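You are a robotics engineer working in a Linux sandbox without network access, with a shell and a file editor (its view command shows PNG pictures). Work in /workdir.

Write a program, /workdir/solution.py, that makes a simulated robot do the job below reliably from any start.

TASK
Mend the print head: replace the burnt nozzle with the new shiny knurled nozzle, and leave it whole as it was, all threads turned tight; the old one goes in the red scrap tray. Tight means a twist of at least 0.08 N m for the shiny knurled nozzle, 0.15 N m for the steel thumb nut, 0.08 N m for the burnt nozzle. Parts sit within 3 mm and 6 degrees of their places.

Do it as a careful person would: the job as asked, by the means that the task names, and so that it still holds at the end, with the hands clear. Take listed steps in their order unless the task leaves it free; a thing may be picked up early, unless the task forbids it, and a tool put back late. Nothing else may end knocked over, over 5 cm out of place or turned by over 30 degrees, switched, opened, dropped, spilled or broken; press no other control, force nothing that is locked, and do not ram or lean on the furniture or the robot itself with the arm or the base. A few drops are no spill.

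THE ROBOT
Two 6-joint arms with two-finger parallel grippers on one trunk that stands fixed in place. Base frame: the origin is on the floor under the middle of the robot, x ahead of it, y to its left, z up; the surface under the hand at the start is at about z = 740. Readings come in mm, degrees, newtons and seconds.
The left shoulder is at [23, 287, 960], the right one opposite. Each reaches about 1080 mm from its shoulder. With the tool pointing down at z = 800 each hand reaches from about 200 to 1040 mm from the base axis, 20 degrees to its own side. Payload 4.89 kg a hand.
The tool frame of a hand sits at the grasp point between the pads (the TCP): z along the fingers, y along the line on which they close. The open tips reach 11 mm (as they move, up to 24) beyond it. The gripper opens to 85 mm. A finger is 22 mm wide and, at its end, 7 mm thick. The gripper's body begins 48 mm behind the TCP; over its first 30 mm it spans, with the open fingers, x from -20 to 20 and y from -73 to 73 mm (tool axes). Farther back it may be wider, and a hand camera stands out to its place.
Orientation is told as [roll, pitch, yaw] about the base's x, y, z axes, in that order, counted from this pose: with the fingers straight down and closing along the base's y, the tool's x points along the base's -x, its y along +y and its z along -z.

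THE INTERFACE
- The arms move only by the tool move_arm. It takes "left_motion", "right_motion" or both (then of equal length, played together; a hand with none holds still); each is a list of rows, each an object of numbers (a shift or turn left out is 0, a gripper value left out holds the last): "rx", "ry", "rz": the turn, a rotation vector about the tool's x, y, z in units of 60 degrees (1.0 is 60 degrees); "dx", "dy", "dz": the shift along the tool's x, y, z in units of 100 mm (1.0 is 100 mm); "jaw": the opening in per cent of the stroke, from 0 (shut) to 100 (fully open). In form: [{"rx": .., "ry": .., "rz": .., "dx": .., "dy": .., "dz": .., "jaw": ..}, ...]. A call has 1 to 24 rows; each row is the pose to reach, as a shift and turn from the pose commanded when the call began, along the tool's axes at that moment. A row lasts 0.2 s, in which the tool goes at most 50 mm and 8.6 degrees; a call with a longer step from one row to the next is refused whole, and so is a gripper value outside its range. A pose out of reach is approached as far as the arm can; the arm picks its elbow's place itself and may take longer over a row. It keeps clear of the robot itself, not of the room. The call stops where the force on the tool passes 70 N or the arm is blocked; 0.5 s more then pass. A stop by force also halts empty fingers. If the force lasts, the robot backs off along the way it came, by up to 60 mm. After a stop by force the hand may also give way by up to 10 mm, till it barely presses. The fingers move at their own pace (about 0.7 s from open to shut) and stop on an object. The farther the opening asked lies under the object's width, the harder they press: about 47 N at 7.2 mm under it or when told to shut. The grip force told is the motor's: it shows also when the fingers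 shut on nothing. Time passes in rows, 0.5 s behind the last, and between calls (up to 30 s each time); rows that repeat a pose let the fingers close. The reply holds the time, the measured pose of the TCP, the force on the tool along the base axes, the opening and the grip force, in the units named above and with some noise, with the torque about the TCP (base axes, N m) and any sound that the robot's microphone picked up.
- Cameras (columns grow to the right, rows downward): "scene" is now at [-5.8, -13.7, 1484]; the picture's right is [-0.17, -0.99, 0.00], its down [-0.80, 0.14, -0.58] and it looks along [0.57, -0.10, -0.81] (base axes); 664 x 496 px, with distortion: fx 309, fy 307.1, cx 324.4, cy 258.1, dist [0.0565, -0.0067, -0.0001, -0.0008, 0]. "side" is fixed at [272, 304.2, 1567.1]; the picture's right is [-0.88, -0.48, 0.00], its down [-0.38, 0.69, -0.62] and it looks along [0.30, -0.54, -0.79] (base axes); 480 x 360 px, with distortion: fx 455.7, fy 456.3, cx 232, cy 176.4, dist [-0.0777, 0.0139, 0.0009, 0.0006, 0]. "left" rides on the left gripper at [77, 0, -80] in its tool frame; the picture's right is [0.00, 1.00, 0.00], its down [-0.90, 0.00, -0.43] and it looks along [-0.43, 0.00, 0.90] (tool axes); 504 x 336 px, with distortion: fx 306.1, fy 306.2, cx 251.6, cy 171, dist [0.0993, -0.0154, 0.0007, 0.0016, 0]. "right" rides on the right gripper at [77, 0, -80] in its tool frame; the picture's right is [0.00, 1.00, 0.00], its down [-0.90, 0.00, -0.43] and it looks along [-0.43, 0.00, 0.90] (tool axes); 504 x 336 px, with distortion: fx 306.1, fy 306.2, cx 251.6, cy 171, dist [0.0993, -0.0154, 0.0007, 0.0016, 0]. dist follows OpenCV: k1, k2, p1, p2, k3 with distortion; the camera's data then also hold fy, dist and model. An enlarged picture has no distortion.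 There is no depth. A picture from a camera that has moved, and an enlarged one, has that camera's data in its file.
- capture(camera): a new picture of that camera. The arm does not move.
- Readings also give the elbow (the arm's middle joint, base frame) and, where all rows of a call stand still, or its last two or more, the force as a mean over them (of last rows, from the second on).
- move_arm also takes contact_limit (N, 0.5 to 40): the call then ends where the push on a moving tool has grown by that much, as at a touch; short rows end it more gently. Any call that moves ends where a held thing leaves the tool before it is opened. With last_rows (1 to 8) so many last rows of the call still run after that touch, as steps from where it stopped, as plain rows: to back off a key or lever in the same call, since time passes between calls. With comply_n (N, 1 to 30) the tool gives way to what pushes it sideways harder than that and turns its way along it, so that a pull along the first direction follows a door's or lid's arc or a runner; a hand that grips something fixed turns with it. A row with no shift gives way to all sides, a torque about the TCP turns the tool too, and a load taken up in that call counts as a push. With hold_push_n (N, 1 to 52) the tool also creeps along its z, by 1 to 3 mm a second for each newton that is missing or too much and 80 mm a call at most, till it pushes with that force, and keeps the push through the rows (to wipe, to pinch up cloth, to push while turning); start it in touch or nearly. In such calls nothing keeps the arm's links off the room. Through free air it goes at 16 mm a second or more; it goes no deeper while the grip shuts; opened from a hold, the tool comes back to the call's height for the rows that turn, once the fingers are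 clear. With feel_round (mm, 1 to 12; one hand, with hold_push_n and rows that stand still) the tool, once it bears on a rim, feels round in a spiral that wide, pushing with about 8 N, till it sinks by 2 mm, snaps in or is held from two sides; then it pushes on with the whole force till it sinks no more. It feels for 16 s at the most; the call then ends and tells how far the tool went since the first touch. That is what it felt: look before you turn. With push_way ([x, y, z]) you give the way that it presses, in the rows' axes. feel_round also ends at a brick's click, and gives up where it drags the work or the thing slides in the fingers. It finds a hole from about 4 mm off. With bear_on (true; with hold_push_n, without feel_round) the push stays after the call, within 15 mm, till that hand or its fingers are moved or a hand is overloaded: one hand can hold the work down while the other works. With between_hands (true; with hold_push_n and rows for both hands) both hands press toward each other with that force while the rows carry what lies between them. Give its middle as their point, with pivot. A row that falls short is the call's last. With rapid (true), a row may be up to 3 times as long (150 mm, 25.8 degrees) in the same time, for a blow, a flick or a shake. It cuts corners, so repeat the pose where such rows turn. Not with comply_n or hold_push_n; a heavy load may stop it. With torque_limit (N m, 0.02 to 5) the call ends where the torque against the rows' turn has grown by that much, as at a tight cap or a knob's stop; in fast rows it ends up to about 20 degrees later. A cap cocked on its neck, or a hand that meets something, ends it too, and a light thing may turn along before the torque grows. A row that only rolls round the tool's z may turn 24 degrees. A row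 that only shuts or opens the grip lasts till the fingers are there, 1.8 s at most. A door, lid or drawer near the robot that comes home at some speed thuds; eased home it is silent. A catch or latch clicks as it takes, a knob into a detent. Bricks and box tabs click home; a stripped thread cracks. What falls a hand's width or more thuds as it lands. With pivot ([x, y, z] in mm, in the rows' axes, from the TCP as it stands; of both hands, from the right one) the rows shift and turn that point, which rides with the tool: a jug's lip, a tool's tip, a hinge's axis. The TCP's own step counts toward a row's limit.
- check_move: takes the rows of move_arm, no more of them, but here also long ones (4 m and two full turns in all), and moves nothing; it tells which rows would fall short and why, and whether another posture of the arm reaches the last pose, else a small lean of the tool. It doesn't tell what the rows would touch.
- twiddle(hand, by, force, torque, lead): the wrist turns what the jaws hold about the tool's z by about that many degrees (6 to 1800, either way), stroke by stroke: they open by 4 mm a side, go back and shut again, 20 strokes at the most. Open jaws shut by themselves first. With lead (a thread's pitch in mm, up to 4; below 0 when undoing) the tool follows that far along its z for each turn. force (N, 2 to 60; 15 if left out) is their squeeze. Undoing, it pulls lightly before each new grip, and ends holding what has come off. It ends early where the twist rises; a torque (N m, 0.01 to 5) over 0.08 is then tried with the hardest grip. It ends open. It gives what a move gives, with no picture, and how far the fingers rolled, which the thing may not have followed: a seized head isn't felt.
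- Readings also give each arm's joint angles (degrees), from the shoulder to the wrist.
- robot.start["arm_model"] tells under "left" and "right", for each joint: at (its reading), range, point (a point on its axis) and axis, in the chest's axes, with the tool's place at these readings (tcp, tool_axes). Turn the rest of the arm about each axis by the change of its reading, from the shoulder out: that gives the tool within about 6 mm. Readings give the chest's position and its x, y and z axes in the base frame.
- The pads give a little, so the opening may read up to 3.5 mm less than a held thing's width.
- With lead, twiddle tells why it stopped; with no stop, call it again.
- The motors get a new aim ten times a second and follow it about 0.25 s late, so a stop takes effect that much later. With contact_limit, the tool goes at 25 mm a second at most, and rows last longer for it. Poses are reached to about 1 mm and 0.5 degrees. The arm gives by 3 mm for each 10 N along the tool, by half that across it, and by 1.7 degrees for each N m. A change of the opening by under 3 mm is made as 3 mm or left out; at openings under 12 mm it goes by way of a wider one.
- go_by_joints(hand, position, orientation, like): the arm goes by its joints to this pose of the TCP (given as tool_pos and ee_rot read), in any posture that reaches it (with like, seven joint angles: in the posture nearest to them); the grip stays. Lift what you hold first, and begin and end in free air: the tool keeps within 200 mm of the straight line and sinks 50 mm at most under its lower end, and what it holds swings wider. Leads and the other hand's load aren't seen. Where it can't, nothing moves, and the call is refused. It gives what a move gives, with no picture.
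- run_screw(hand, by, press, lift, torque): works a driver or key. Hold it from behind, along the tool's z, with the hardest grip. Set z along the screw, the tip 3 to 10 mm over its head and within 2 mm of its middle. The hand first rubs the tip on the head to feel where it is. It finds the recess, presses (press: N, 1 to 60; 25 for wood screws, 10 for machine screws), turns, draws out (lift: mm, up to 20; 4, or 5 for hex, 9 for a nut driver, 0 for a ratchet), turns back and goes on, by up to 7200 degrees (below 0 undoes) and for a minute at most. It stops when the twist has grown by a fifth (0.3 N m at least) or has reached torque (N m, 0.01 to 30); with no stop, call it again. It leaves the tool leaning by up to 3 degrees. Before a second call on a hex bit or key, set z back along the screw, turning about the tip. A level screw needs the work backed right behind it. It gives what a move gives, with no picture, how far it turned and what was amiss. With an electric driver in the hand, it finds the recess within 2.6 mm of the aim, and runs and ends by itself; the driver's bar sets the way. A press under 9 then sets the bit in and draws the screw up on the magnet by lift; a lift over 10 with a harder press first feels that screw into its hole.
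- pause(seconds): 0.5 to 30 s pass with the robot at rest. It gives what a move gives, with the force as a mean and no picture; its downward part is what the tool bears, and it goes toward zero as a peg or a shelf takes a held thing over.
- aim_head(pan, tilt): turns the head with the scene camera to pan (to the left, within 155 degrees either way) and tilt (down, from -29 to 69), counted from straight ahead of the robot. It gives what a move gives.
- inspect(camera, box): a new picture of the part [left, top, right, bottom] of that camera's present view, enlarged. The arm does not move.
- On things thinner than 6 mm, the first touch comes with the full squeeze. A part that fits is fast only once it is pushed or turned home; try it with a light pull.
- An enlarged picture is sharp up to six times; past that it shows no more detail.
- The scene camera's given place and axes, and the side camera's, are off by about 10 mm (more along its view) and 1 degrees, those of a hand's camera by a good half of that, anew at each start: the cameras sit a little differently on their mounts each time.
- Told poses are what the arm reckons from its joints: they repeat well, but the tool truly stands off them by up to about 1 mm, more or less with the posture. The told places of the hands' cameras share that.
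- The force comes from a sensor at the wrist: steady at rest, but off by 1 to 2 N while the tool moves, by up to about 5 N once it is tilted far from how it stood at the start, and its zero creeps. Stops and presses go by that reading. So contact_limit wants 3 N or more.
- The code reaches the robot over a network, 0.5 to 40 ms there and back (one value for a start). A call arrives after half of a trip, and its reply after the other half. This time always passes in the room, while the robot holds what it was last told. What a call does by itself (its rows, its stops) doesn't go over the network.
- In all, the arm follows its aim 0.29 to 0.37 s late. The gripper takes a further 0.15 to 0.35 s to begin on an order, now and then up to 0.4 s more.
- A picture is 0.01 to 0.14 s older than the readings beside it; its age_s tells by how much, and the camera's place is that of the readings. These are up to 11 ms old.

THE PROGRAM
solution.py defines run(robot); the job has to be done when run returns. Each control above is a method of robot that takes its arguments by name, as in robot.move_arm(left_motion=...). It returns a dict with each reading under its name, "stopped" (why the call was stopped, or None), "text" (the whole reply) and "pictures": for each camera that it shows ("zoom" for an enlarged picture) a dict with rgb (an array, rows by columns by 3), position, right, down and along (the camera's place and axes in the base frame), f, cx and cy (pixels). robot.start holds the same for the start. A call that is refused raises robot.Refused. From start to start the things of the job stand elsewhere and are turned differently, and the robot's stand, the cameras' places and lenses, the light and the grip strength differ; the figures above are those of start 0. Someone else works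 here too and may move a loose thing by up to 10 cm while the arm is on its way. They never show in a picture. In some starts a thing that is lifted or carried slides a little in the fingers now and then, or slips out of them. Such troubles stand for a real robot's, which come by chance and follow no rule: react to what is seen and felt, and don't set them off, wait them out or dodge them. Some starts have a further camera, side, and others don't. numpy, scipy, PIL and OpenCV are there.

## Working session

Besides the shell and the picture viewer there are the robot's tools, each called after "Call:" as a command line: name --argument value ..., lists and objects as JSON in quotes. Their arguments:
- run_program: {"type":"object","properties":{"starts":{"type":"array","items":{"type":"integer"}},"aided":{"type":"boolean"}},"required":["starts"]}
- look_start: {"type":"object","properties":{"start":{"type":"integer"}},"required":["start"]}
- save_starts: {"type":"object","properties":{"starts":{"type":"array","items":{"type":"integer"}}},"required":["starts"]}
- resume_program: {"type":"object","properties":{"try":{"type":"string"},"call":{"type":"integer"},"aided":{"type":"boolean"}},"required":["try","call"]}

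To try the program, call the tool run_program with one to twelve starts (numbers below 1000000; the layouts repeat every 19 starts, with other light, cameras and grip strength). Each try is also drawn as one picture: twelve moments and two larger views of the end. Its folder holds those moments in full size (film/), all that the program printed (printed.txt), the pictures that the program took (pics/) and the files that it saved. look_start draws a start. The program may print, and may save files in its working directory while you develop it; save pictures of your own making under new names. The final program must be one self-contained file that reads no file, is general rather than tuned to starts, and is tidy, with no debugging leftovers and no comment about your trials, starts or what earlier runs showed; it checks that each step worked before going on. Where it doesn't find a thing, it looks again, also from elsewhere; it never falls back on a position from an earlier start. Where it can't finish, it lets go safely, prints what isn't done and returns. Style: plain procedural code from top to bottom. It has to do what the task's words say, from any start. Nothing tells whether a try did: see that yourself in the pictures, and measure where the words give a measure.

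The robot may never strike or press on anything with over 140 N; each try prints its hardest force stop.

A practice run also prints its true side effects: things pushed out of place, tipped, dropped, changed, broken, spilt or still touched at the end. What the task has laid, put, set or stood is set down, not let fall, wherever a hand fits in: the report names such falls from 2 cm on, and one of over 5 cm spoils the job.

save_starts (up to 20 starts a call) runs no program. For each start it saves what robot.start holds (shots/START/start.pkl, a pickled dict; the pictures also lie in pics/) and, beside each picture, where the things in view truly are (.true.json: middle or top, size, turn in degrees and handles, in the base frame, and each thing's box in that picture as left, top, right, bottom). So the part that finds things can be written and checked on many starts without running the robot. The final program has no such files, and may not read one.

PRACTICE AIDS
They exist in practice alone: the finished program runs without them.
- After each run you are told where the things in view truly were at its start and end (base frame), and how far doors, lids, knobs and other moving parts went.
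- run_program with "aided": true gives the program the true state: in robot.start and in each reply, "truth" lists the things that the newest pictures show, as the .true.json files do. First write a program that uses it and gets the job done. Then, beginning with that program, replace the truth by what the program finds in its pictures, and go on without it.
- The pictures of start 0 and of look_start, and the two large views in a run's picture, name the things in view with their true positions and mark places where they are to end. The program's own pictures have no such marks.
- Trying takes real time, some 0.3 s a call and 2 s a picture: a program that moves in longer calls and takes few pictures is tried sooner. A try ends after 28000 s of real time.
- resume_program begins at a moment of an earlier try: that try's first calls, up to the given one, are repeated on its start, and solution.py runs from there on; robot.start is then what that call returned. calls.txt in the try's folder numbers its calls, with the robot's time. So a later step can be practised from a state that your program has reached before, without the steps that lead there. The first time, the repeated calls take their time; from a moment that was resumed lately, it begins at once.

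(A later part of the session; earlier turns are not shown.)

```bash
cd /workdir && cat p/3_arm.py p/4_map.py
```

```text
# ---------------------------------------------------------------- moving the hand

SHOULDER = np.array([60., 420., 0.])  # under the left arm's first joint
SAFE = 160  # the height above the table at which the hand, and what it holds, clears the head


def act(control, **arguments):
    reply = getattr(S.robot, control)(**arguments)
    if 'left_tool_pos' in reply:
        S.now = reply
    return reply


def tcp():
    return np.array(S.now['left_tool_pos'], float)


def hand_frame():
    return Rotation.from_euler('xyz', S.now['left_ee_rot'], degrees=True).as_matrix()


def jaw_width():
    return S.now['left_gripper_width']


def tip_reach(width):
    """How far the finger tips lie beyond the TCP at this opening."""
    return np.interp(width, [22, 28, 35, 45, 60, 85], [23.9, 23.4, 22.8, 21.4, 18.6, 10.5])


def middle_yaw(place):
    """The yaw at which the last joint is in the middle of its range, with the hand over this place."""
    return heading(place - SHOULDER) + np.degrees(np.arcsin(min(1, 134 / apart(place, SHOULDER))))


def wrist_yaw(yaw, place):
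    """This yaw as the last joint can take it."""
    return near(yaw, middle_yaw(place))


def take_bearings(share=1.):
    """Bring the pose that the next rows count from toward the measured one."""
    angles = Rotation.from_matrix(hand_frame()).as_euler('ZXY', degrees=True)
    S.aim = S.aim + share * (tcp() - S.aim)
    S.angles = S.angles + share * near(angles - S.angles, 0)


def rows_along(path, **grip):
    """The rows of a call that leads through these poses, each a place and angles."""
    rows, base, last = [], framed(*S.angles) @ TOOL, np.zeros(3)
    for pose in path:
        turn = Rotation.from_matrix(base.T @ framed(*pose[3:]) @ TOOL).as_rotvec(degrees=True)
        if np.linalg.norm(turn - last) > 180:
            turn *= 1 - 360 / np.linalg.norm(turn)
        numbers, last = np.r_[(pose[:3] - S.aim) @ base / 100, turn / 60].tolist(), turn
        rows.append(dict(zip(('dx', 'dy', 'dz', 'rx', 'ry', 'rz'), numbers), **grip))
    return rows


def move(place, angles=None, jaw=None, step=40, **options):
    """Go straight to a pose, by at most step mm a row. Tells whether a touch stopped it."""
    start = np.r_[S.aim, S.angles]
    change = np.r_[place, S.angles if angles is None else angles] - start
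    count = int(max(np.linalg.norm(change[:3]) / step, np.linalg.norm(change[3:]) / 8)) + 1
    path = [start + change * min(1, (i + 1) / count) for i in range(count + 1)]
    grip = {} if jaw is None else {'jaw': jaw / 0.85}
    for first in range(0, len(path), 21):
        stretch = path[first:first + 21]
        reply = act('move_arm', left_motion=rows_along(stretch, **grip), **options)
        S.aim, S.angles = stretch[-1][:3], stretch[-1][3:]
        if reply['stopped'] or 'out of reach' in reply['text']:
            take_bearings()
            if 'as much as was asked' in reply['text']:
                return True
            raise Trouble(reply['stopped'] or 'a pose was out of reach')
    take_bearings(0.4)
    return False


def jaws(opening):
    act('move_arm', left_motion=[{'jaw': opening / 0.85}])


def station(place, yaw, height):
    """Place and angles of the upright hand at this height, as nearly over the place and at this yaw as the arm allows."""
    reach = np.interp(height, [SAFE, 380], [890, 810])
    place = SHOULDER + (place - SHOULDER) * min(1, reach / apart(place, SHOULDER))
    middle = middle_yaw(place)
    return np.r_[place[:2], S.table + height], [np.clip(near(yaw, middle), middle - 168, middle + 168), 0, 0]


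def travel(place, yaw, height=SAFE, jaw=None):
    """Rise clear of the table and go over a place, with the hand upright."""
    if S.aim[2] < S.table + SAFE - 3:
        move(np.r_[S.aim[:2], S.table + SAFE])
    if abs(S.angles[2]) > 8:
        move(*station(S.aim, S.angles[0], SAFE))
    move(*station(place, yaw, height), jaw)


def approach(place, angles, jaw=None):
    """Travel over a place, turn the hand to these angles there, and come down to it."""
    travel(place, angles[0], jaw=jaw)
    move(np.r_[place[:2], S.table + SAFE], [wrist_yaw(angles[0], place), *angles[1:]])
    move(place)


def first_in_reach(options):
    """The best option that the arm can approach; each begins with its score and the hand's place and angles."""
    for option in sorted(options, key=lambda option: -option[0]):
        place, angles = option[1], [wrist_yaw(option[2][0], option[1]), *option[2][1:]]
        path = np.linspace(np.r_[S.aim, S.angles], np.r_[station(place, angles[0], SAFE)], 6)[1:]
        path = [*path, np.r_[place[:2], S.table + SAFE, angles], np.r_[place, angles]]
        if 'fall short' not in act('check_move', left_motion=rows_along(path))['text']:
            return option
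    raise Trouble('the place is out of reach')


def twist(**arguments):
    """Turn what is between the jaws, stroke by stroke. Tells why it stopped, if it did."""
    reply = act('twiddle', hand='left', **arguments)
    joints = S.now['left_joint angles']
    S.angles[0] = joints[6] - joints[0]
    take_bearings()
    return reply['stopped'] or ''


def from_hand(picture):
    """A picture of the hand's camera, placed by the tool's told pose, so that eye and fingers agree."""
    placed = {key: hand_frame() @ vector for key, vector in S.mount.items()}
    return {**picture, **placed, 'position': tcp() + placed['position']}


def wide_picture():
    return from_hand(act('capture', camera='left')['pictures']['left'])


def close_up(place, half):
    """An enlarged picture that reaches half mm each way from this place."""
    camera = from_hand(S.camera)
    size = np.array(camera['rgb'].shape[1::-1])
    reach = np.minimum(max(28, half * pixels_per_mm(camera, place)) * np.array([1.5, 1]), size / 2)
    middle = np.clip(project(camera, place), reach, size - reach)
    box = np.r_[middle - reach, middle + reach].astype(int).tolist()
    return from_hand(act('inspect', camera='left', box=box)['pictures']['zoom'])


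# ---------------------------------------------------------------- the map of the table

CELL = 2.
SPAN = np.arange(-340, 341, CELL)
GRID = np.stack(np.meshgrid(SPAN, SPAN, [0.]), -1)[:, :, 0]  # the map's cells, from the foot of the head's axis


def cells():
    return HEAD.pose[0] + GRID


def footprint(points):
    return painted(GRID.shape, ((points - HEAD.pose[0])[:, :2] - SPAN[0]) / CELL)


def laid_on_table(picture, lowest_row, height):
    """The picture's tones on the map's cells; not a number where the head or the fingers hide them."""
    tone = tones(picture, 1.)
    hidden = silhouette(picture, HEAD.solids[1:], HEAD.pose)
    for part in PARTS:
        if part.pose and on_seat(part, part.pose):
            hidden |= silhouette(picture, part.solids, part.pose)
    hidden[int(lowest_row):] = True
    tone[ndimage.binary_dilation(hidden, iterations=3, border_value=1)] = np.nan
    pixels = project(picture, cells() + height * UP).astype(np.float32)
    return cv2.remap(tone, pixels, None, cv2.INTER_LINEAR, borderValue=(np.nan,) * 3)


def map_table(views):
    """Find the bare table, the colours on it, and how high the unknown things on it may be."""
    rough = []
    for picture, lowest_row in views:
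        red, blue, level = np.moveaxis(laid_on_table(picture, lowest_row, 0), 2, 0)
        even = ndimage.gaussian_filter([4 * red + 2.2 * blue, 1.2 * blue, 0.8 * level], (0, 0.8, 0.8), truncate=2)
        rough.append(3 * np.linalg.norm(np.gradient(even, axis=(1, 2)), axis=(0, 1)))
    rough = np.ma.masked_invalid(rough)
    smooth = np.ma.median(rough, 0).filled(1) < 0.21
    labels = ndimage.label(CELL * ndimage.distance_transform_edt(smooth & (rough.max(0).filled(1) < 0.27)) > 12)[0]
    core = np.isin(labels, labels[apart(GRID, 0 * UP) < 100]) & (labels > 0)
    if not core.any():
        raise Trouble('no bare table is in sight')
    S.bare = ndimage.binary_dilation(core, iterations=14, mask=smooth)
    S.colours = np.array([laid_on_table(*view, 8) for view in views])
    if S.first_bare is None:
        S.first_bare, S.table_tone = S.bare, np.nanmedian(S.colours[:, S.bare], (0, 1))
    depth = CELL * ndimage.distance_transform_edt(~S.bare)
    islands = ndimage.binary_fill_holes(S.bare)
    S.clutter = np.minimum(18 + 3 * depth, np.where(islands, 75, 270)) * (depth > CELL)
    for thing in [HEAD, TRAY] + PARTS:
        if thing.pose:
            explain(thing)


def survey(centre):
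    """Map the table from four pictures taken high over a place."""
    views = []
    for yaw in sorted((-135, -45, 45, 135), reverse=bool(S.angles[0] > middle_yaw(centre))):
        yaw += middle_yaw(centre)
        travel(centre + 30 * way(yaw), yaw, 300, jaw=None if S.held else 85)
        picture = wide_picture()
        tips = tcp() + hand_frame() @ [-13, 0, -tip_reach(jaw_width()) - (15 if S.held else 0)]
        views.append((picture, project(picture, tips)[1]))
    map_table(views)


def distance_from(thing):
    """How far each cell lies from a known thing."""
    place, frame = thing.pose
    covered = np.any([footprint(place + piece @ frame.T) for piece in thing.solids], 0)
    return CELL * ndimage.distance_transform_edt(~covered)


def explain(thing):
    """Take a known thing out of the clutter, whose heights are only guessed."""
    S.clutter[distance_from(thing) < 12] = 0


def heights(without):
    """How high things stand on each cell, leaving one thing out."""
    height = S.clutter.copy()
    for thing in [TRAY, HEAD] + PARTS:
        if thing.pose and thing is not without:
            place, frame = thing.pose
            for piece in thing.solids:
                points = place + piece @ frame.T
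                height = np.maximum(height, footprint(points) * (points[:, 2].max() - S.table))
            if thing is TRAY:
                height[footprint(place + TRAY.rims[0] @ frame.T)] = 4
    return height


def obstacles(height, place):
    """Points on the tops and sides of what stands around a place."""
    foot = ndimage.minimum_filter(height, 5)[::2, ::2]
    tops = (cells() + height[..., None] * UP)[::2, ::2]
    standing = (tops[..., 2] - S.table).clip(0) * (apart(tops, place) < 190)
    return np.vstack([tops[standing - down > np.maximum(foot - 1, 0)] - down * UP for down in range(0, 120, 12)])


def clearance(points, place, angles, opening):
    """The least gap between the hand at this pose and these points or, behind its fingers, the table."""
    half, frame = opening / 2, framed(*angles)
    boxes = [(-11, 11, half + 8, -24, -5), (-13, 13, half + 15, -5, 4), (-14, 14, half + 22, 4, 13),
             (-20, 20, half + 32, 13, 32), (-20, 20, 67, 32, 82), (-45, 45, 45, 82, 300), (-102, -20, 25, 58, 110)]
    local = (points - place) @ frame
    gap = min((place + block(*box) @ frame.T)[:, 2].min() for box in boxes[3:]) - S.table
    for x0, x1, y, z0, z1 in boxes:
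        out = np.abs(local - [(x0 + x1) / 2, 0, (z0 + z1) / 2]) - [(x1 - x0) / 2, y, (z1 - z0) / 2]
        gap = (np.linalg.norm(out.clip(0), axis=1) + out.max(1).clip(None, 0)).min(initial=gap)
    return gap
```

```bash
cd /workdir && cat p/5_find.py
```

```text
# ---------------------------------------------------------------- finding the head

def head_sightings(picture):
    """Places where the picture shows a small round blue patch; those near the robot and next to orange come first."""
    red, blue, _ = np.moveaxis(tones(picture, 0.6), 2, 0)
    blueness = blue - red
    labels, count = ndimage.label(blueness > np.maximum(0.25, 0.3 * ndimage.maximum_filter(blueness, 9)))
    found = []
    for label in range(1, count + 1):
        pixels = np.argwhere(labels == label)[:, ::-1]
        place = on_level(picture, pixels.mean(0), S.table + 100)
        scale, size = pixels_per_mm(picture, place), np.ptp(pixels, axis=0).max() + 1
        in_reach = 350 < place[0] < 850 and -300 < place[1] < 500
        if in_reach and 14 * scale < size < 48 * scale and len(pixels) > 0.25 * size ** 2:
            around = ndimage.binary_dilation(labels == label, iterations=int(8 * scale) + 2)
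            orange = np.percentile(-blueness[around], 90)
            found.append((apart(place, 0 * UP) - 400 * min(orange, 0.8), place))
    return [place for _, place in sorted(found, key=lambda each: each[0])]


def outlooks():
    """Wide pictures of the table, from ever new places."""
    yield act('capture', camera='scene')['pictures']['scene']
    for place in np.array([(500, 200), (700, 200), (700, -100), (500, -100)], float):
        travel(place, 0, 380)
        yield wide_picture()
    for pan in (25, -25):
        act('aim_head', pan=pan, tilt=50)
        yield act('capture', camera='scene')['pictures']['scene']


def find_head():
    """Find the head and the way its duct points, from a height that clears all that is on the table."""
    for outlook in outlooks():
        for guess in head_sightings(outlook)[:3]:
            travel(guess, S.angles[0], 340, jaw=85)
            for place in head_sightings(wide_picture()):
                if apart(place, guess) < 70:
                    picture = close_up(place, 75)
                    poses = [(np.r_[place[:2], S.table], framed(yaw)) for yaw in range(0, 360, 3)]
                    foot, frame = search(picture, WHOLE, poses, 10)[1]
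                    poses = [(foot + z * UP, framed(yaw) @ frame) for yaw in range(-6, 7) for z in range(-20, 21, 5)]
                    score, (foot, frame) = search(picture, WHOLE, poses, 10)
                    if score > 0.36:
                        HEAD.pose = np.r_[foot[:2], S.table], frame
                        return
    raise Trouble('the print head is not in sight')


def calibrate(pictures):
    """Fit the error of the camera's mount and the head's pose to pictures of the circles on the head's top."""
    def mark_poses(unknowns):
        S.mount_error = unknowns[:6]
        HEAD.pose = np.r_[unknowns[6:8], S.table], framed(unknowns[8])
        return [(HEAD.pose[0] + HEAD.pose[1] @ [x, 0, 0], np.eye(3)) for x in (0, -STUD)]

    def solve(unknowns, errors):
        def residue(trial):
            return np.concatenate(errors(mark_poses(trial)) + [trial[:3] / 5, trial[3:6] / 0.6])
        return least_squares(residue, unknowns, loss='cauchy').x

    unknowns = np.r_[S.mount_error, HEAD.pose[0][:2], heading(HEAD.pose[1][:, 0])]
    pairs = [(picture, k) for picture in pictures for k in (0, 1)]
    top = 97 * UP
    holes = [SimpleNamespace(**dict(vars(mark), rims=[rim - top for rim in mark.rims])) for mark in MARKS]
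    poses = mark_poses(unknowns)
    seen = [project(picture, search(picture, holes[k], [(poses[k][0] + top, np.eye(3))], 14)[1][0])
            for picture, k in pairs]
    unknowns = solve(unknowns, lambda poses: [(project(picture, poses[k][0] + top) - pixel) / 2
                                              for (picture, k), pixel in zip(pairs, seen)])
    for span in (1.2, 0.8, 0.6):
        poses = mark_poses(unknowns)
        found = [edges(picture, holes[k], (poses[k][0] + top, np.eye(3)), span) for picture, k in pairs]
        unknowns = solve(unknowns, lambda poses: [misses(picture, (poses[k][0] + top, np.eye(3)), each) * each[3] / 0.15
                                                  for (picture, k), each in zip(pairs, found)])
    poses = mark_poses(unknowns)
    errors = [misses(picture, (poses[k][0] + top, np.eye(3)), each) for (picture, k), each in zip(pairs, found)]
    if np.median(np.abs(np.concatenate(errors))) > 0.2:
        raise Trouble('the pictures of the head do not agree')


def measure_head():
    """Measure the head from eight sides and by a touch on its nut, and map the table around it."""
    S.mount_error = np.zeros(6)
    find_head()
    pictures = []
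    middle = HEAD.pose[0] + HEAD.pose[1] @ [-STUD / 2, 0, 95]
    for turn, side in ((135, 50), (45, -50), (-45, 50), (-135, -50)):
        yaw = middle_yaw(middle) + turn
        travel(middle + side * way(yaw + 90), yaw, 270)
        pictures.append(close_up(middle, 50))
    calibrate(pictures)
    for turn, x in ((-90, 0), (-90, -STUD), (90, -STUD), (90, 0)):
        yaw = heading(HEAD.pose[1][:, 0]) + turn
        travel(HEAD.pose[0] + HEAD.pose[1] @ [x, 0, 0] + 12 * way(yaw), yaw)
        move(np.r_[S.aim[:2], S.table + 150])
        pictures.append(close_up(middle, 45))
    calibrate(pictures)
    nut_top = seat_of(NUT)[0] + (6 + tip_reach(0)) * UP
    travel(nut_top, S.angles[0], jaw=0)
    move(nut_top + 15 * UP)
    if not move(nut_top - 15 * UP, step=1.5, contact_limit=4):
        raise Trouble('the nut was not felt')
    S.table += tcp()[2] - nut_top[2] + 0.2
    calibrate(pictures)
    for part in (NUT, DUCT, SOCK, OLD):
        part.pose = seat_of(part)
    survey(HEAD.pose[0])


# ---------------------------------------------------------------- finding loose things

def seat_of(part):
    place, frame = HEAD.pose
    return place + frame @ [-STUD if part is NUT else 0, 0, part.seat], frame


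def on_seat(part, pose):
    """Whether it stands on its own place on the head, be it loosely."""
    seat = seat_of(part)[0]
    return apart(pose[0], seat) < 3 and -4 < pose[0][2] - seat[2] < 13 and tilt_of(pose[1]) < 15


def lowest_point(thing, pose):
    return (pose[0] + np.vstack(thing.solids) @ pose[1].T)[:, 2].min()


def bounds(thing, pose):
    """Middle and radius of a ball around it."""
    points = np.vstack(thing.solids)
    middle = (points.min(0) + points.max(0)) / 2
    return pose[0] + pose[1] @ middle, np.linalg.norm(points - middle, axis=1).max()


def looks_like(thing, picture, pose):
    """Whether the shape is filled with the thing's colour. Brass must also end there, as orange plastic is much alike."""
    match = coloured_like(thing, tones(picture))
    outside = ndimage.distance_transform_edt(~silhouette(picture, thing.solids, pose)) / pixels_per_mm(picture, pose[0])
    inside, around = match[outside == 0], match[(outside > 1.5) & (outside < 5)]
    return around.size > 0 and inside.sum() > (0.35 + around.mean() * (thing is NEW)) * inside.size


def examine(thing, place):
    """Look from two sides at a place on the surface under it. Gives the thing's pose if it is there."""
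    radius = bounds(thing, (place, np.eye(3)))[1]
    height = max(SAFE, place[2] - S.table + 110, 4 * radius)
    facing = heading(place - HEAD.pose[0]) + (180 if apart(place, HEAD.pose[0]) < 110 else 0)
    if apart(place, station(place, 0, height)[0]) > 20:
        facing = heading(place - SHOULDER)
    yaws = sorted((facing - 45, facing + 45), key=lambda yaw: abs(wrist_yaw(yaw, place) - S.angles[0]))
    travel(place, yaws[0], height, jaw=None if S.held else 85)
    first = close_up(place + 10 * UP, radius + 22)
    matches = []
    for roll, lean, level in thing.rests:
        round_top = thing not in (DUCT, TRAY) and lean % 180 == 0
        frames = [framed(yaw, roll, lean) for yaw in range(0, 1 if round_top else 180 if thing is TRAY else 360, 8)]
        poses = [(np.r_[(place - bounds(thing, (0, frame))[0])[:2], place[2] + level], frame) for frame in frames]
        score, pose = search(first, thing, poses, 24)
        if score > 0.2 and looks_like(thing, first, pose):
            matches.append((score, pose))
    if not matches:
        return None
    top_score, pose = max(matches, key=lambda match: match[0])
    travel(bounds(thing, pose)[0], yaws[1], height)
    second = close_up(bounds(thing, pose)[0], radius + 15)
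    fits = []
    for score, (spot, frame) in matches:
        if score > 0.6 * top_score:
            eyes = camera_of(first)[0], camera_of(second)[0]
            rays = np.c_[spot - eyes[0], eyes[1] - search(second, thing, [(spot, frame)], 12)[1][0]]
            crossing = eyes[0] + rays[:, 0] * np.linalg.lstsq(rays, eyes[1] - eyes[0], rcond=None)[0][0]
            fits.append(refine([first, second], thing, (crossing, frame), [2, 2, 2, 3, 3, 6]))
    for quality, pose in sorted(fits, key=lambda fit: -fit[0]):
        small = thing in NOZZLES and tilt_of(pose[1]) < 20
        if quality > 0.3 + 0.12 * small and max(S.table - 6, place[2] - 18) < lowest_point(thing, pose) < place[2] + 18:
            return pose
    return None


def still_there(thing):
    """Take another look from where the hand is, and touch up the thing's pose if it has stayed."""
    middle, radius = bounds(thing, thing.pose)
    quality, pose = refine([close_up(middle, radius + 6)], thing, thing.pose, [1, 1, 0, 0, 0, 2])
    if quality > 0.22:
        thing.pose = pose
    return quality > 0.22


def likely_places(thing):
    """Places on the map where a lone patch of the thing's size stands out; new, near and well coloured ones first."""
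    size = np.sqrt(footprint(HEAD.pose[0] + np.vstack(thing.solids) @ framed(0, *thing.rests[0][:2]).T).sum())
    seen = np.isfinite(S.colours[..., 0]).sum(0).clip(1)
    patch = coloured_like(thing, S.colours).sum(0) / seen * ~S.bare + 0.3 * (S.clutter > 0)
    for other in PARTS:
        if other.pose and other is not thing:
            patch[distance_from(other) < 7] = 0
    patch = ndimage.gaussian_filter(patch, size / 3) - ndimage.gaussian_filter(patch, size)
    found = []
    for cell in np.argwhere((patch == ndimage.maximum_filter(patch, int(size) + 4)) & (patch > 0.04)):
        place = cells()[tuple(cell)]
        distance = apart(cells(), place) / (CELL * size)
        lone = np.mean(S.clutter[(distance > 0.9) & (distance < 1.3)] == 0)
        new = S.first_bare[distance < 0.5].mean()
        if lone > 0.1:
            nearness = np.exp(-apart(place, HEAD.pose[0]) / 200)
            found.append((patch[tuple(cell)] * lone ** 2 * (1 + 3 * new) * nearness, place))
    return [place for _, place in sorted(found, key=lambda each: -each[0])]


def places_to_look(thing):
    """Where it was last, then where new surveys of an ever wider part of the table suggest, and on the head."""
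    if thing.pose:
        yield np.r_[bounds(thing, thing.pose)[0][:2], lowest_point(thing, thing.pose)]
    else:
        yield from likely_places(thing)[:3]
    for shift in ((0, 0), (0, -150), (-100, 70), (100, 70)):
        survey(HEAD.pose[0] + np.r_[shift, 0])
        yield from likely_places(thing)[:4]
        if shift == (0, 0) and thing.pose and thing is not TRAY:
            yield from (HEAD.pose[0] + HEAD.pose[1] @ [x, 0, 80] for x in (0, -30, -STUD))
            yield from (HEAD.pose[0] + HEAD.pose[1] @ [x, y, 5] for x in (-60, 10) for y in (-35, 35))
            if TRAY.pose:
                yield TRAY.pose[0] - 8 * UP


def locate(thing):
    for place in places_to_look(thing):
        pose = examine(thing, place)
        if pose:
            thing.pose = pose
            explain(thing)
            return pose
    raise Trouble(f'the {thing.name} is not in sight')
```

```bash
cd /workdir && cat p/6_hands.py
```

```text
# ---------------------------------------------------------------- planning grips

LEANS = (0, -20, 20, -35, 35, 50, 60)


def fits(part, frame):
    """Whether a part that is turned like this in the hand can be put on the head."""
    if part in NOZZLES and abs(pitch_of(frame) + 90) < 15:
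        return True
    return tilt_of(frame) < 12 and (part is not DUCT or frame[0, 0] > 0.9)


def landing_lean(part, frame):
    """The lean at which a part that is turned like this in the hand lands best: a nozzle lying, the others upright."""
    leans = [near(pitch - pitch_of(frame), 0) for pitch in ((90, -90, 0) if part in NOZZLES else (0, 90, -90, 180))]
    return np.clip(min(leans, key=lambda lean: max(-37 - lean, 0, lean - 63)), -37, 63)


def hold_from_above(part):
    return (part.depth - tip_reach(part.width)) * UP


def hold_between(part, frame, leans):
    """Where in the hand a part's origin can lie deepest between the pads, with the tips off the table at these leans."""
    x, depth = np.meshgrid(np.arange(-8, 8.1, 0.25), np.arange(-2, 8.1, 0.25))
    free = np.ones(x.shape, bool)
    for lean, gap in zip(leans, (1, -1)):
        room = -lowest_point(part, (0, framed(0, 0, lean) @ frame)) - gap
        free &= depth * way(lean)[0] + (11 - x * np.sign(lean)) * abs(way(lean)[1]) <= room
    best = np.where(free, np.minimum(depth, 11 - abs(x)) + 0.01 * x, -99).argmax()
    return np.array([x.flat[best], 0, depth.flat[best] - tip_reach(part.width)])


def grips(part, pose, height, leans=LEANS):
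    """Ways to grip a part at this pose: score, the hand's place and angles, and the part's pose in the hand.
    The jaws may close askew on a nozzle, which then turns to lie square in them."""
    place, frame = pose
    if 20 < tilt_of(frame) < 160:
        skews = (0, -15, 15, -30, 30) if part in NOZZLES else (0,)
        yaws = [(heading(frame[:, 2]) + flip + skew, skew) for flip in (0, 180) for skew in skews]
    elif part is DUCT:
        yaws = [(heading(frame[:, 0]) + flip, 0) for flip in (0, 180)]
    else:
        yaws = [(yaw, 0) for yaw in range(0, 360, 20)]
    points = obstacles(height, place)
    points = points[points[:, 2] > lowest_point(part, pose) + 3]
    for yaw, skew in yaws:
        turn = abs(near(yaw - middle_yaw(place), 0))
        for lean in leans:
            angles = (wrist_yaw(yaw, place), 0, lean)
            held = framed(yaw - skew, 0, lean).T @ frame
            after = landing_lean(part, held)
            landed = framed(0, 0, after) @ held
            hold = hold_from_above(part) if tilt_of(held) < 12 and lean == 0 else hold_between(part, held, (lean, after))
            hand = place - framed(*angles) @ hold
            gap = clearance(points, hand, angles, part.opening)
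            score = min(gap, 10) + 3 * min(gap, 0) + 5 * fits(part, held) - 0.06 * abs(lean) - 0.12 * abs(skew)
            score -= 0.01 * turn + 50 * (turn > 165) + 8 * sum(np.allclose(angles, other, atol=8) for other in S.blocked)
            if part not in NOZZLES:
                score += 0.5 * (tilt_of(frame) - tilt_of(landed))
            if part is not DUCT or landed[2, 0] < 0.5:
                yield score, hand, angles, (hold, held)


def landing(part, place, angles, points):
    """Score, the hand's place and angles, and the part's pose for setting the held part down at a place."""
    frame = framed(*angles)
    origin = place - lowest_point(part, (0, frame @ S.held[1])) * UP
    hand = origin - frame @ S.held[0]
    gap = clearance(points[points[:, 2] > place[2] + 3], hand, angles, part.opening)
    effort = 0.02 * abs(wrist_yaw(angles[0], place) - S.angles[0]) + 0.03 * apart(hand, S.aim)
    return min(gap, 15) + 3 * min(gap, 0) - effort, hand, angles, (origin, frame @ S.held[1])


def landings(part, lean):
    """Ways to set the held part down near the head, with room around it and a good grip to be had on it."""
    height = heights(part)
    room = CELL * ndimage.distance_transform_edt(height == 0)
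    distance = apart(GRID, 0 * UP)
    cost = 0.03 * apart(cells(), S.aim) + 0.1 * (apart(cells(), SHOULDER) - 780).clip(0)
    cost += 0.05 * distance + 0.5 * (distance - 125).clip(0) + 100 * (distance < 90)
    for yaw in range(0, 360, 30):
        fit = room
        if part is DUCT:
            tab = framed(yaw, 0, lean) @ S.held[1] @ [-STUD, 0, 0]
            fit = np.minimum(room, 8 + ndimage.shift(room, -tab[1::-1] / CELL, order=0))
        merit = fit.clip(0, 50) - cost
        for side in (-1, 1):
            cell = (merit + 8 * side * (GRID @ way(yaw)) / distance.clip(1)).argmax()
            place = cells().reshape(-1, 3)[cell]
            score, hand, angles, pose = landing(part, place, (yaw, 0, lean), obstacles(height, place))
            if not fits(part, S.held[1]):
                leans = [0] if part in NOZZLES or tilt_of(pose[1]) < 20 else LEANS
                score += 2 * max((grip[0] for grip in grips(part, pose, height, leans)), default=0)
            yield score + merit.flat[cell], hand, angles


# ---------------------------------------------------------------- taking and setting down
# S.part is the part in the hand and S.held its pose in the hand frame; both are None while the hand is empty.

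def holding():
    return jaw_width() > 6 and S.now['left_finger_force'] > 5


def close_on(part, squeeze):
    """Shut the jaws and check that it is the part that lies between them."""
    jaws(squeeze)
    if not holding() or not -(16 if part is SOCK else 3) < jaw_width() - part.width < 3:
        raise Trouble(f'the jaws shut to {jaw_width():.0f} mm, not on the {part.name}')


def check_hold():
    """See how the part lies in the hand. Tells whether it could be made out; the soft sock is taken on trust."""
    part, (place, frame) = S.part, S.held
    if not holding():
        raise Trouble(f'the {part.name} has slipped out')
    if part is SOCK:
        return True
    middle, radius = bounds(part, S.held)
    picture = {**close_up(tcp() + hand_frame() @ middle, radius + 4), **S.mount}
    quality, pose = refine([picture], part, S.held, [1.5, 0.5, 1, 1, 3, 3 if part is DUCT else 1])
    turns = [turned([0, 0, yaw]) @ turned([0, pitch, 0]) for pitch in range(-30, 31, 6)
             for yaw in (range(-9, 10, 3) if part is DUCT else [0])]
    start = search(picture, part, [(place, turn @ frame) for turn in turns], 7)[1]
    other_quality, other = refine([picture], part, start, [2, 0.5, 2, 2, 4, 3])
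    if other_quality > quality + 0.06:
        quality, pose = other_quality, other
    if quality < 0.25:
        return False
    # One picture tells little about distance, so a shift is put down to a slide the way the part's weight pulls.
    ray, level = pose[0] - camera_of(picture)[0], hand_frame()[2, ::-1] * [1, 0, -1]
    slide = pose[0] - place - ray * ((pose[0] - place) @ level) / (ray @ level)
    S.held = place + slide * (np.linalg.norm(slide) > 1.2), pose[1]
    return True


def reach_for_seated(part):
    """Bring the open jaws around a part that stands on its seat."""
    place = np.r_[seat_of(part)[0][:2], part.pose[0][2]] - hold_from_above(part)
    travel(place, heading(part.pose[1][:, 0]) if part is DUCT else middle_yaw(place), jaw=part.opening)
    move(place + 20 * UP)
    if move(place, step=4, contact_limit=8):
        raise Trouble(f'the fingers did not pass around the {part.name}')


def pull_off(part):
    """Unscrew or pull a part from its seat and lift it clear."""
    reach_for_seated(part)
    if part.tight and not any('come off' in twist(by=-1800, force=20, lead=-1) for _ in range(6)):
        raise Trouble(f'the {part.name} has not come off its thread')
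    close_on(part, 0)
    S.part, S.held = part, (hold_from_above(part), np.eye(3))
    clear = np.r_[S.aim[:2], seat_of(part)[0][2] + part.rise + 5 - S.held[0][2]]
    if move(clear, step=4, **({} if part is SOCK else {'contact_limit': 25})):
        release()
        raise Trouble(f'the {part.name} still holds fast')


def pick_up(part):
    """Take a loose part, after a last look from just over it."""
    _, hand, angles, (hold, held) = first_in_reach(grips(part, part.pose, heights(part)))
    frame = framed(*angles)
    back = (min(bounds(part, part.pose)[1], 20) + 16) * frame[:, 2]
    approach(hand + back, angles, part.opening)
    if not still_there(part):
        raise Trouble(f'the {part.name} is no longer where it was')
    hand = part.pose[0] - frame @ hold
    move(hand + back)
    if move(hand, step=4, contact_limit=6) and np.linalg.norm(tcp() - hand) > 2:
        S.blocked.append(angles)
        raise Trouble(f'the fingers did not pass around the {part.name}')
    hold = (part.pose[0] - tcp()) @ frame * [1, 0, 1]
    close_on(part, part.squeeze)
    S.part, S.held = part, (hold, held)
    move(S.aim + 10 * UP, step=5)
    move(S.aim + 25 * frame[:, 2])


def release():
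    """Open the jaws from the part and draw them back along the fingers."""
    frame = hand_frame()
    S.part.pose = tcp() + frame @ S.held[0], frame @ S.held[1]
    jaws(S.part.opening + 3)
    S.part = S.held = None
    move(S.aim + 30 * frame[:, 2])


def set_down(options):
    """Lower the held part in the best of these ways till it is felt to land, and let go of it."""
    hand, angles = first_in_reach(options)[1:3]
    approach(hand + 14 * UP, angles)
    if not move(np.r_[hand[:2], S.table], step=1.5, contact_limit=4):
        raise Trouble(f'the {S.part.name} was not felt to land')
    release()


def set_aside():
    travel(S.aim, S.angles[0])
    check_hold()
    set_down(landings(S.part, landing_lean(S.part, S.held[1])))


def topple_duct():
    """Push a duct that lies on its side over onto its foot."""
    place, frame = DUCT.pose
    push = way(heading(-frame[:, 2]))
    start = place - 24 * push + (10 + tip_reach(0)) * UP
    travel(start, heading(push) + 90, jaw=0)
    move(start + 20 * UP)
    if not move(start, step=3, contact_limit=6):
        move(start + 30 * push, step=3, contact_limit=6)


def take(part):
    """Get hold of a part where it was last seen."""
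    if part is DUCT and abs(part.pose[1][2, 1]) > 0.7:
        topple_duct()
        locate(part)
    if on_seat(part, part.pose):
        pull_off(part)
    else:
        pick_up(part)
```

```bash
cd /workdir && cat p/7_job.py; cat src/dev.py; cat mk.sh; cat lg.sh; cat ed.py
```

```text
# ---------------------------------------------------------------- the steps of the job

def on_head(pose):
    return pose[0][2] > S.table + 50


def take_off(part, again):
    """Take a part off the head and set it on the table."""
    if not again or on_head(locate(part)):
        take(part)
        set_aside()
        if on_head(locate(part)):
            raise Trouble(f'the {part.name} is still on the head')


def in_tray(pose):
    place, frame = TRAY.pose
    return (np.abs((pose[0] - place) @ frame) < [38, 33, 20]).all()


def scrap(part, again):
    """Put a part in the scrap tray."""
    if again:
        locate(part)
    locate(TRAY)
    if in_tray(part.pose):
        return
    take(part)
    travel(TRAY.pose[0], S.angles[0])
    if not still_there(TRAY):
        locate(TRAY)
    check_hold()
    floor, lean = TRAY.pose[0] - 8 * UP, landing_lean(part, S.held[1])
    points = obstacles(heights(part), floor)
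    options = [landing(part, floor, (yaw, 0, lean + more), points) for more in (0, -30, 30) for yaw in range(0, 360, 15)]
    set_down([(score - abs(angles[2] - lean), hand, angles) for score, hand, angles, _ in options])
    if not in_tray(locate(part)):
        raise Trouble(f'the {part.name} is not in the tray')


def fetch(part):
    """Take a part in a grip that will do to put it on the head, turning or moving it on the table as needed."""
    for _ in range(4):
        take(part)
        if fits(part, S.held[1]):
            return
        set_aside()
        locate(part)
    raise Trouble(f'no good grip on the {part.name} was found')


def lower_onto_seat(part):
    """Line the held part up over its seat and lower it till it rests there."""
    seat, seat_frame = seat_of(part)
    lean = 90 * (tilt_of(S.held[1]) > 45)
    yaw = heading(seat_frame[:, 0]) if part is DUCT else middle_yaw(seat) + 85 * (lean > 0)
    if lean:
        travel(seat, yaw)
        check_hold()
    approach(seat + (part.rise + 8) * UP - framed(yaw, 0, lean) @ S.held[0], (yaw, 0, lean))
    if not (check_hold() and fits(part, S.held[1])):
        raise Trouble(f'the {part.name} has slid in the fingers')
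    angles = S.angles * [1, 0, 0] + [0, 0, -pitch_of(S.held[1]) if part in (NEW, DUCT) else 0]
    if part is DUCT:
        angles[0] = near(yaw - heading(S.held[1][:, 0]), angles[0])
    home = seat - framed(*angles) @ S.held[0]
    move(home + (part.rise + 4) * UP, angles)
    move(home - 3 * UP, step=2, contact_limit=15 if part is SOCK else 5)
    if tcp()[2] - home[2] > part.loose and part.tight:
        act('move_arm', left_motion=[{}] * 3, hold_push_n=8, feel_round=4, push_way=(-UP @ hand_frame() @ TOOL).tolist())
        take_bearings()
    if tcp()[2] - home[2] > part.loose:
        raise Trouble(f'the {part.name} does not go onto its seat')
    release()


def tighten(part):
    """Screw a part down, then prove its twist with the wrist's sensor."""
    reach_for_seated(part)
    if not any(twist(by=1800, force=15, lead=1, torque=1.5 * part.tight) for _ in range(5)):
        raise Trouble(f'the {part.name} does not draw tight')
    move(seat_of(part)[0] - hold_from_above(part), (S.angles[0], 0, 0), step=2)
    close_on(part, 0)
    slack, twists = S.now['left_moment'][2], [0]
    while max(twists) < 1.5 * part.tight and len(twists) < 9:
        move(S.aim, S.angles - [3, 0, 0])
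        twists.append(S.now['left_moment'][2] - slack)
    jaws(part.opening)
    if max(twists) < 1.2 * part.tight:
        raise Trouble(f'the {part.name} bore only {max(twists):.2f} N m')


def press_sock():
    """Press the sock home with the finger tips on either side of the nozzle's tip."""
    home = seat_of(SOCK)[0] + (13.3 + tip_reach(10)) * UP
    travel(home, S.angles[0], jaw=10)
    move(np.r_[home[:2], SOCK.pose[0][2] + 13.3 + tip_reach(10) + 6])
    move(home - 15 * UP, step=1, contact_limit=38)
    if 'snap' not in S.now['text']:
        act('move_arm', left_motion=[{}] * 8, hold_push_n=50)
        take_bearings()


def at_home(part, pose):
    seat, frame = seat_of(part)
    askew = abs(near(heading(pose[1][:, 0]) - heading(frame[:, 0]), 0)) if part is DUCT else 0
    return apart(pose[0], seat) < 2 and abs(pose[0][2] - seat[2]) < 1.6 and tilt_of(pose[1]) < (10 if part.tight else 5) and askew < 3


def put_on(part, again):
    """Put a part on the head and make it fast."""
    if not at_home(part, locate(part)):
        fetch(part)
        lower_onto_seat(part)
    if part.tight:
        tighten(part)
    if part is SOCK:
        press_sock()
    if not at_home(part, locate(part)):
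        raise Trouble(f'the {part.name} does not sit home')


def let_go():
    """Set down whatever is in the hand, and rise clear with open jaws."""
    for _ in range(3):
        try:
            if S.part and holding():
                set_aside()
            S.part = S.held = None
            jaws(min(jaw_width() + 10, 85))
            return travel(S.aim, S.angles[0])
        except (Trouble, S.robot.Refused) as trouble:
            print(f'While letting go: {trouble}.')


def park_right_arm():
    frame = Rotation.from_euler('xyz', S.now['right_ee_rot'], degrees=True).as_matrix() @ TOOL
    shift = (np.array([400., -560., 1100.]) - S.now['right_tool_pos']) @ frame / 100
    act('move_arm', right_motion=[dict(zip(('dx', 'dy', 'dz'), (shift * i / 20).tolist())) for i in range(1, 21)])


def run(robot):
    vars(S).update(robot=robot, now=robot.start, table=740., mount_error=np.zeros(6), first_bare=None,
                   part=None, held=None, blocked=[], aim=np.zeros(3), angles=np.zeros(3))
    for thing in PARTS + [TRAY, HEAD]:
        thing.pose = None
    take_bearings()
    S.camera = act('capture', camera='left')['pictures']['left']
    S.mount = {key: np.array(S.camera[key]) @ hand_frame() for key in ('right', 'down', 'along')}
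    S.mount['position'] = (S.camera['position'] - tcp()) @ hand_frame()
    park_right_arm()
    steps = [('find and measure the head', lambda part, again: measure_head(), None),
             ('take off the thumb nut', take_off, NUT),
             ('take off the cooling duct', take_off, DUCT),
             ('take off the silicone sock', take_off, SOCK),
             ('put the burnt nozzle in the scrap tray', scrap, OLD),
             ('screw in the new nozzle', put_on, NEW),
             ('press on the silicone sock', put_on, SOCK),
             ('put on the cooling duct', put_on, DUCT),
             ('screw on the thumb nut', put_on, NUT),
             ('see that the burnt nozzle lies in the scrap tray', lambda part, again: scrap(part, True), OLD)]
    failures = 0
    while steps and failures < 8:
        words, step, part = steps[0]
        try:
            step(part, failures > 0)
        except (Trouble, robot.Refused) as trouble:
            print(f'Could not {words}: {trouble}.')
            failures += 1
            let_go()
        else:
            print(f'Done: {words}.')
            steps, failures, S.blocked = steps[1:], 0, []
    let_go()
    move(np.r_[S.aim[:2], S.table + 300])
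    if steps:
        print('Not done: ' + '; '.join(words for words, _, _ in steps) + '.')


# ================================================================= dev harness
import pickle, traceback, time as _time, builtins
np.set_printoptions(precision=2,suppress=True,linewidth=170)
DV=SimpleNamespace(calls=0,truth={},shots=[],log=open('log.txt','w'),maps=[],notes=[],ctx=[],inject={})
def log(*a): builtins.print('[%d %.0f]'%(DV.calls,S.now['time_s']),*a,file=DV.log,flush=True)
def print(*a):
    log('>>>',*a)
    if not str(a[0]).startswith('Done'): builtins.print('[%d]'%DV.calls,*a)
TNAME={'thumb nut':'steel thumb nut','cooling duct':'cooling duct','silicone sock':'silicone sock','burnt nozzle':'burnt nozzle','new nozzle':'shiny knurled nozzle','scrap tray':'scrap tray'}
def truth_err(thing,pose):
    t=DV.truth.get(TNAME.get(getattr(thing,'name',''),''))
    if not t or pose is None: return ''
    return 'err %s truetilt %s'%(bounds(thing,pose)[0]-t['centre'],t['tilt'])
_act=act
def act(control,**a):
    DV.calls+=1
    if DV.calls>2500: raise RuntimeError('too many calls')
    r=_act(control,**a)
    for t in r.get('truth') or []: DV.truth[t['name']]=t
    if control in('capture','inspect'):
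        pic=r['pictures']['zoom' if control=='inspect' else a['camera']]
        p={k:v for k,v in pic.items() if k!='rgb'}; p['png']=cv2.imencode('.png',pic['rgb'])[1]
        DV.shots.append(dict(tag=' '.join(DV.ctx[-2:]),pic=p,tcp=tcp(),R=hand_frame(),w=jaw_width(),truth=dict(DV.truth),call=DV.calls,err=S.mount_error.copy(),held=S.held,head=HEAD.pose,fits=[]))
    else:
        ex=[l for l in r['text'].split('\n') if not l.startswith(('left_','right_','chest','head pan','time_s','left joints','right joints'))]
        if ex and ex!=['every row is in reach']: log('   ',control,' | '.join(ex).replace('the force on the tool changed by as much as was asked; the commanded pose now lies on the row\'s line, as far along as the tool got','touch')[:300],'F',S.now['left_contact_force'],'M',S.now['left_moment'][2],'w',jaw_width(),'z',tcp()[2])
    return r
def wrap(name,show=None,before=None):
    f=globals()[name]
    def g(*a,**k):
        DV.ctx.append(name+(':'+a[0].name if a and hasattr(a[0],'name') else ''))
        if before: before(*a,**k)
        try: r=f(*a,**k)
        finally: tag=DV.ctx.pop()
        if show: log(tag,show(r,*a,**k))
        return r
    globals()[name]=g
def P(pose): return None if pose is None else '%s tilt %.1f az %.0f yaw %.1f'%(pose[0]-(HEAD.pose[0] if HEAD.pose else 0),tilt_of(pose[1]),heading(pose[1][:,2]),heading(pose[1][:,0]))
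def H(pose): return '%s pitch %.1f roll %.1f yaw %.1f'%(pose[0],pitch_of(pose[1]),np.degrees(np.arcsin(pose[1][1,2])),heading(pose[1][:,0]))
_refine=refine
def refine(pictures,shape,pose,freedom):
    q,r=_refine(pictures,shape,pose,freedom)
    DV.notes.append('%.2f'%q); DV.shots[-1]['fits'].append((getattr(shape,'name','whole'),q,r))
    return q,r
def notes():
    n=' '.join(DV.notes); DV.notes.clear(); return 'q['+n+']'
def held_truth():
    t=DV.truth.get(TNAME[S.part.name])
    return '' if not t else 'err %s truetilt %s'%(bounds(S.part,S.held)[0]-(t['centre']-tcp())@hand_frame(),t['tilt'])
wrap('find_head',lambda r:(P(HEAD.pose),HEAD.pose[0],notes()))
wrap('calibrate',lambda r,p:(S.mount_error,HEAD.pose[0],round(heading(HEAD.pose[1][:,0]),2)))
wrap('examine',lambda r,t,p:'%s -> %s %s %s'%((p-HEAD.pose[0]).round(),P(r),notes(),truth_err(t,r)))
def keep_map(r,c):
    DV.maps.append(dict(call=DV.calls,bare=np.packbits(S.bare),colours=S.colours.astype(np.float16),clutter=S.clutter.astype(np.uint16),head=HEAD.pose,tone=S.table_tone,truth=dict(DV.truth))); return S.table_tone
wrap('survey',keep_map)
wrap('likely_places',lambda r,t:([(x-HEAD.pose[0])[:2].round().tolist() for x in r[:5]],'true',(np.array(DV.truth[TNAME[t.name]]['centre'])-HEAD.pose[0]).round() if TNAME[t.name] in DV.truth else ''))
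wrap('first_in_reach',lambda r,*a:'score %.1f hand %s angles %s %s'%(r[0],r[1]-HEAD.pose[0],np.array(r[2]),H(r[3]) if len(r)>3 else ''))
wrap('still_there',lambda r,t:'%s %s %s'%(r,notes(),truth_err(t,t.pose)))
wrap('pick_up',lambda r,p:'%s w %.1f %s %s'%(H(S.held),jaw_width(),notes(),held_truth()))
wrap('check_hold',lambda r:'%s %s w %.1f gf %.0f %s %s'%(r,H(S.held),jaw_width(),S.now['left_finger_force'],notes(),held_truth()))
wrap('release',None,lambda:log('release',S.part.name,'low %.1f'%(lowest_point(S.part,(tcp()+hand_frame()@S.held[0],hand_frame()@S.held[1]))-S.table),'at',tcp()+hand_frame()@S.held[0]-seat_of(S.part)[0]))
for n in('pull_off','lower_onto_seat','press_sock','measure_head'): wrap(n)
wrap('tighten',lambda r,p:'')
_move=move
def move(place,angles=None,*a,**k):
    r=_move(place,angles,*a,**k)
    if DV.ctx and DV.ctx[-1].startswith('tighten') and jaw_width()<24 and angles is not None: log('   proof',S.now['left_moment'][2],jaw_width())
    return r
_run=run
def run(robot):
    DV.truth={t['name']:t for t in robot.start.get('truth') or []}; DV.truth0=dict(DV.truth)
    try: _run(robot)
    except Exception: traceback.print_exc(); traceback.print_exc(file=DV.log)
    pickle.dump(dict(shots=DV.shots,maps=DV.maps,truth0=DV.truth0),open('data.pkl','wb'))
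#!/bin/sh
# mk.sh [extra files] : build solution.py
cd /workdir; cat p/[1-9]*.py "$@" > solution.py; python3 -m py_compile solution.py && wc -l solution.py
#!/bin/sh
# lg.sh run from to
awk -v a=$2 -v b=$3 '{n=substr($1,2)+0; if(n>=a&&n<=b) print}' runs/$1/log.txt | sed -e 's/the commanded pose is now the measured one//; s/(left hand)//; s/ roll [-0-9.]*//; s/(1 is at the shoulder)//; s/; another posture of the arm reaches the last pose//; s/  */ /g; s/\[ /[/g; s/silicone //g; s/cooling //g; s/thumb //g; s/truetilt/tt/' | cut -c1-${4:-200}
def sub(p,a,b):
    s=open(p).read(); assert s.count(a)==1,(p,a,s.count(a)); open(p,'w').write(s.replace(a,b))
def between(p,a,b,new):
    s=open(p).read(); i=s.index(a); j=s.index(b,i) if b else len(s); open(p,'w').write(s[:i]+new+s[j:])
P1,P2,P3,P4,P5,P6,P7='p/1_shapes.py p/2_vision.py p/3_arm.py p/4_map.py p/5_find.py p/6_hands.py p/7_job.py'.split(); DEV='src/dev.py'
```

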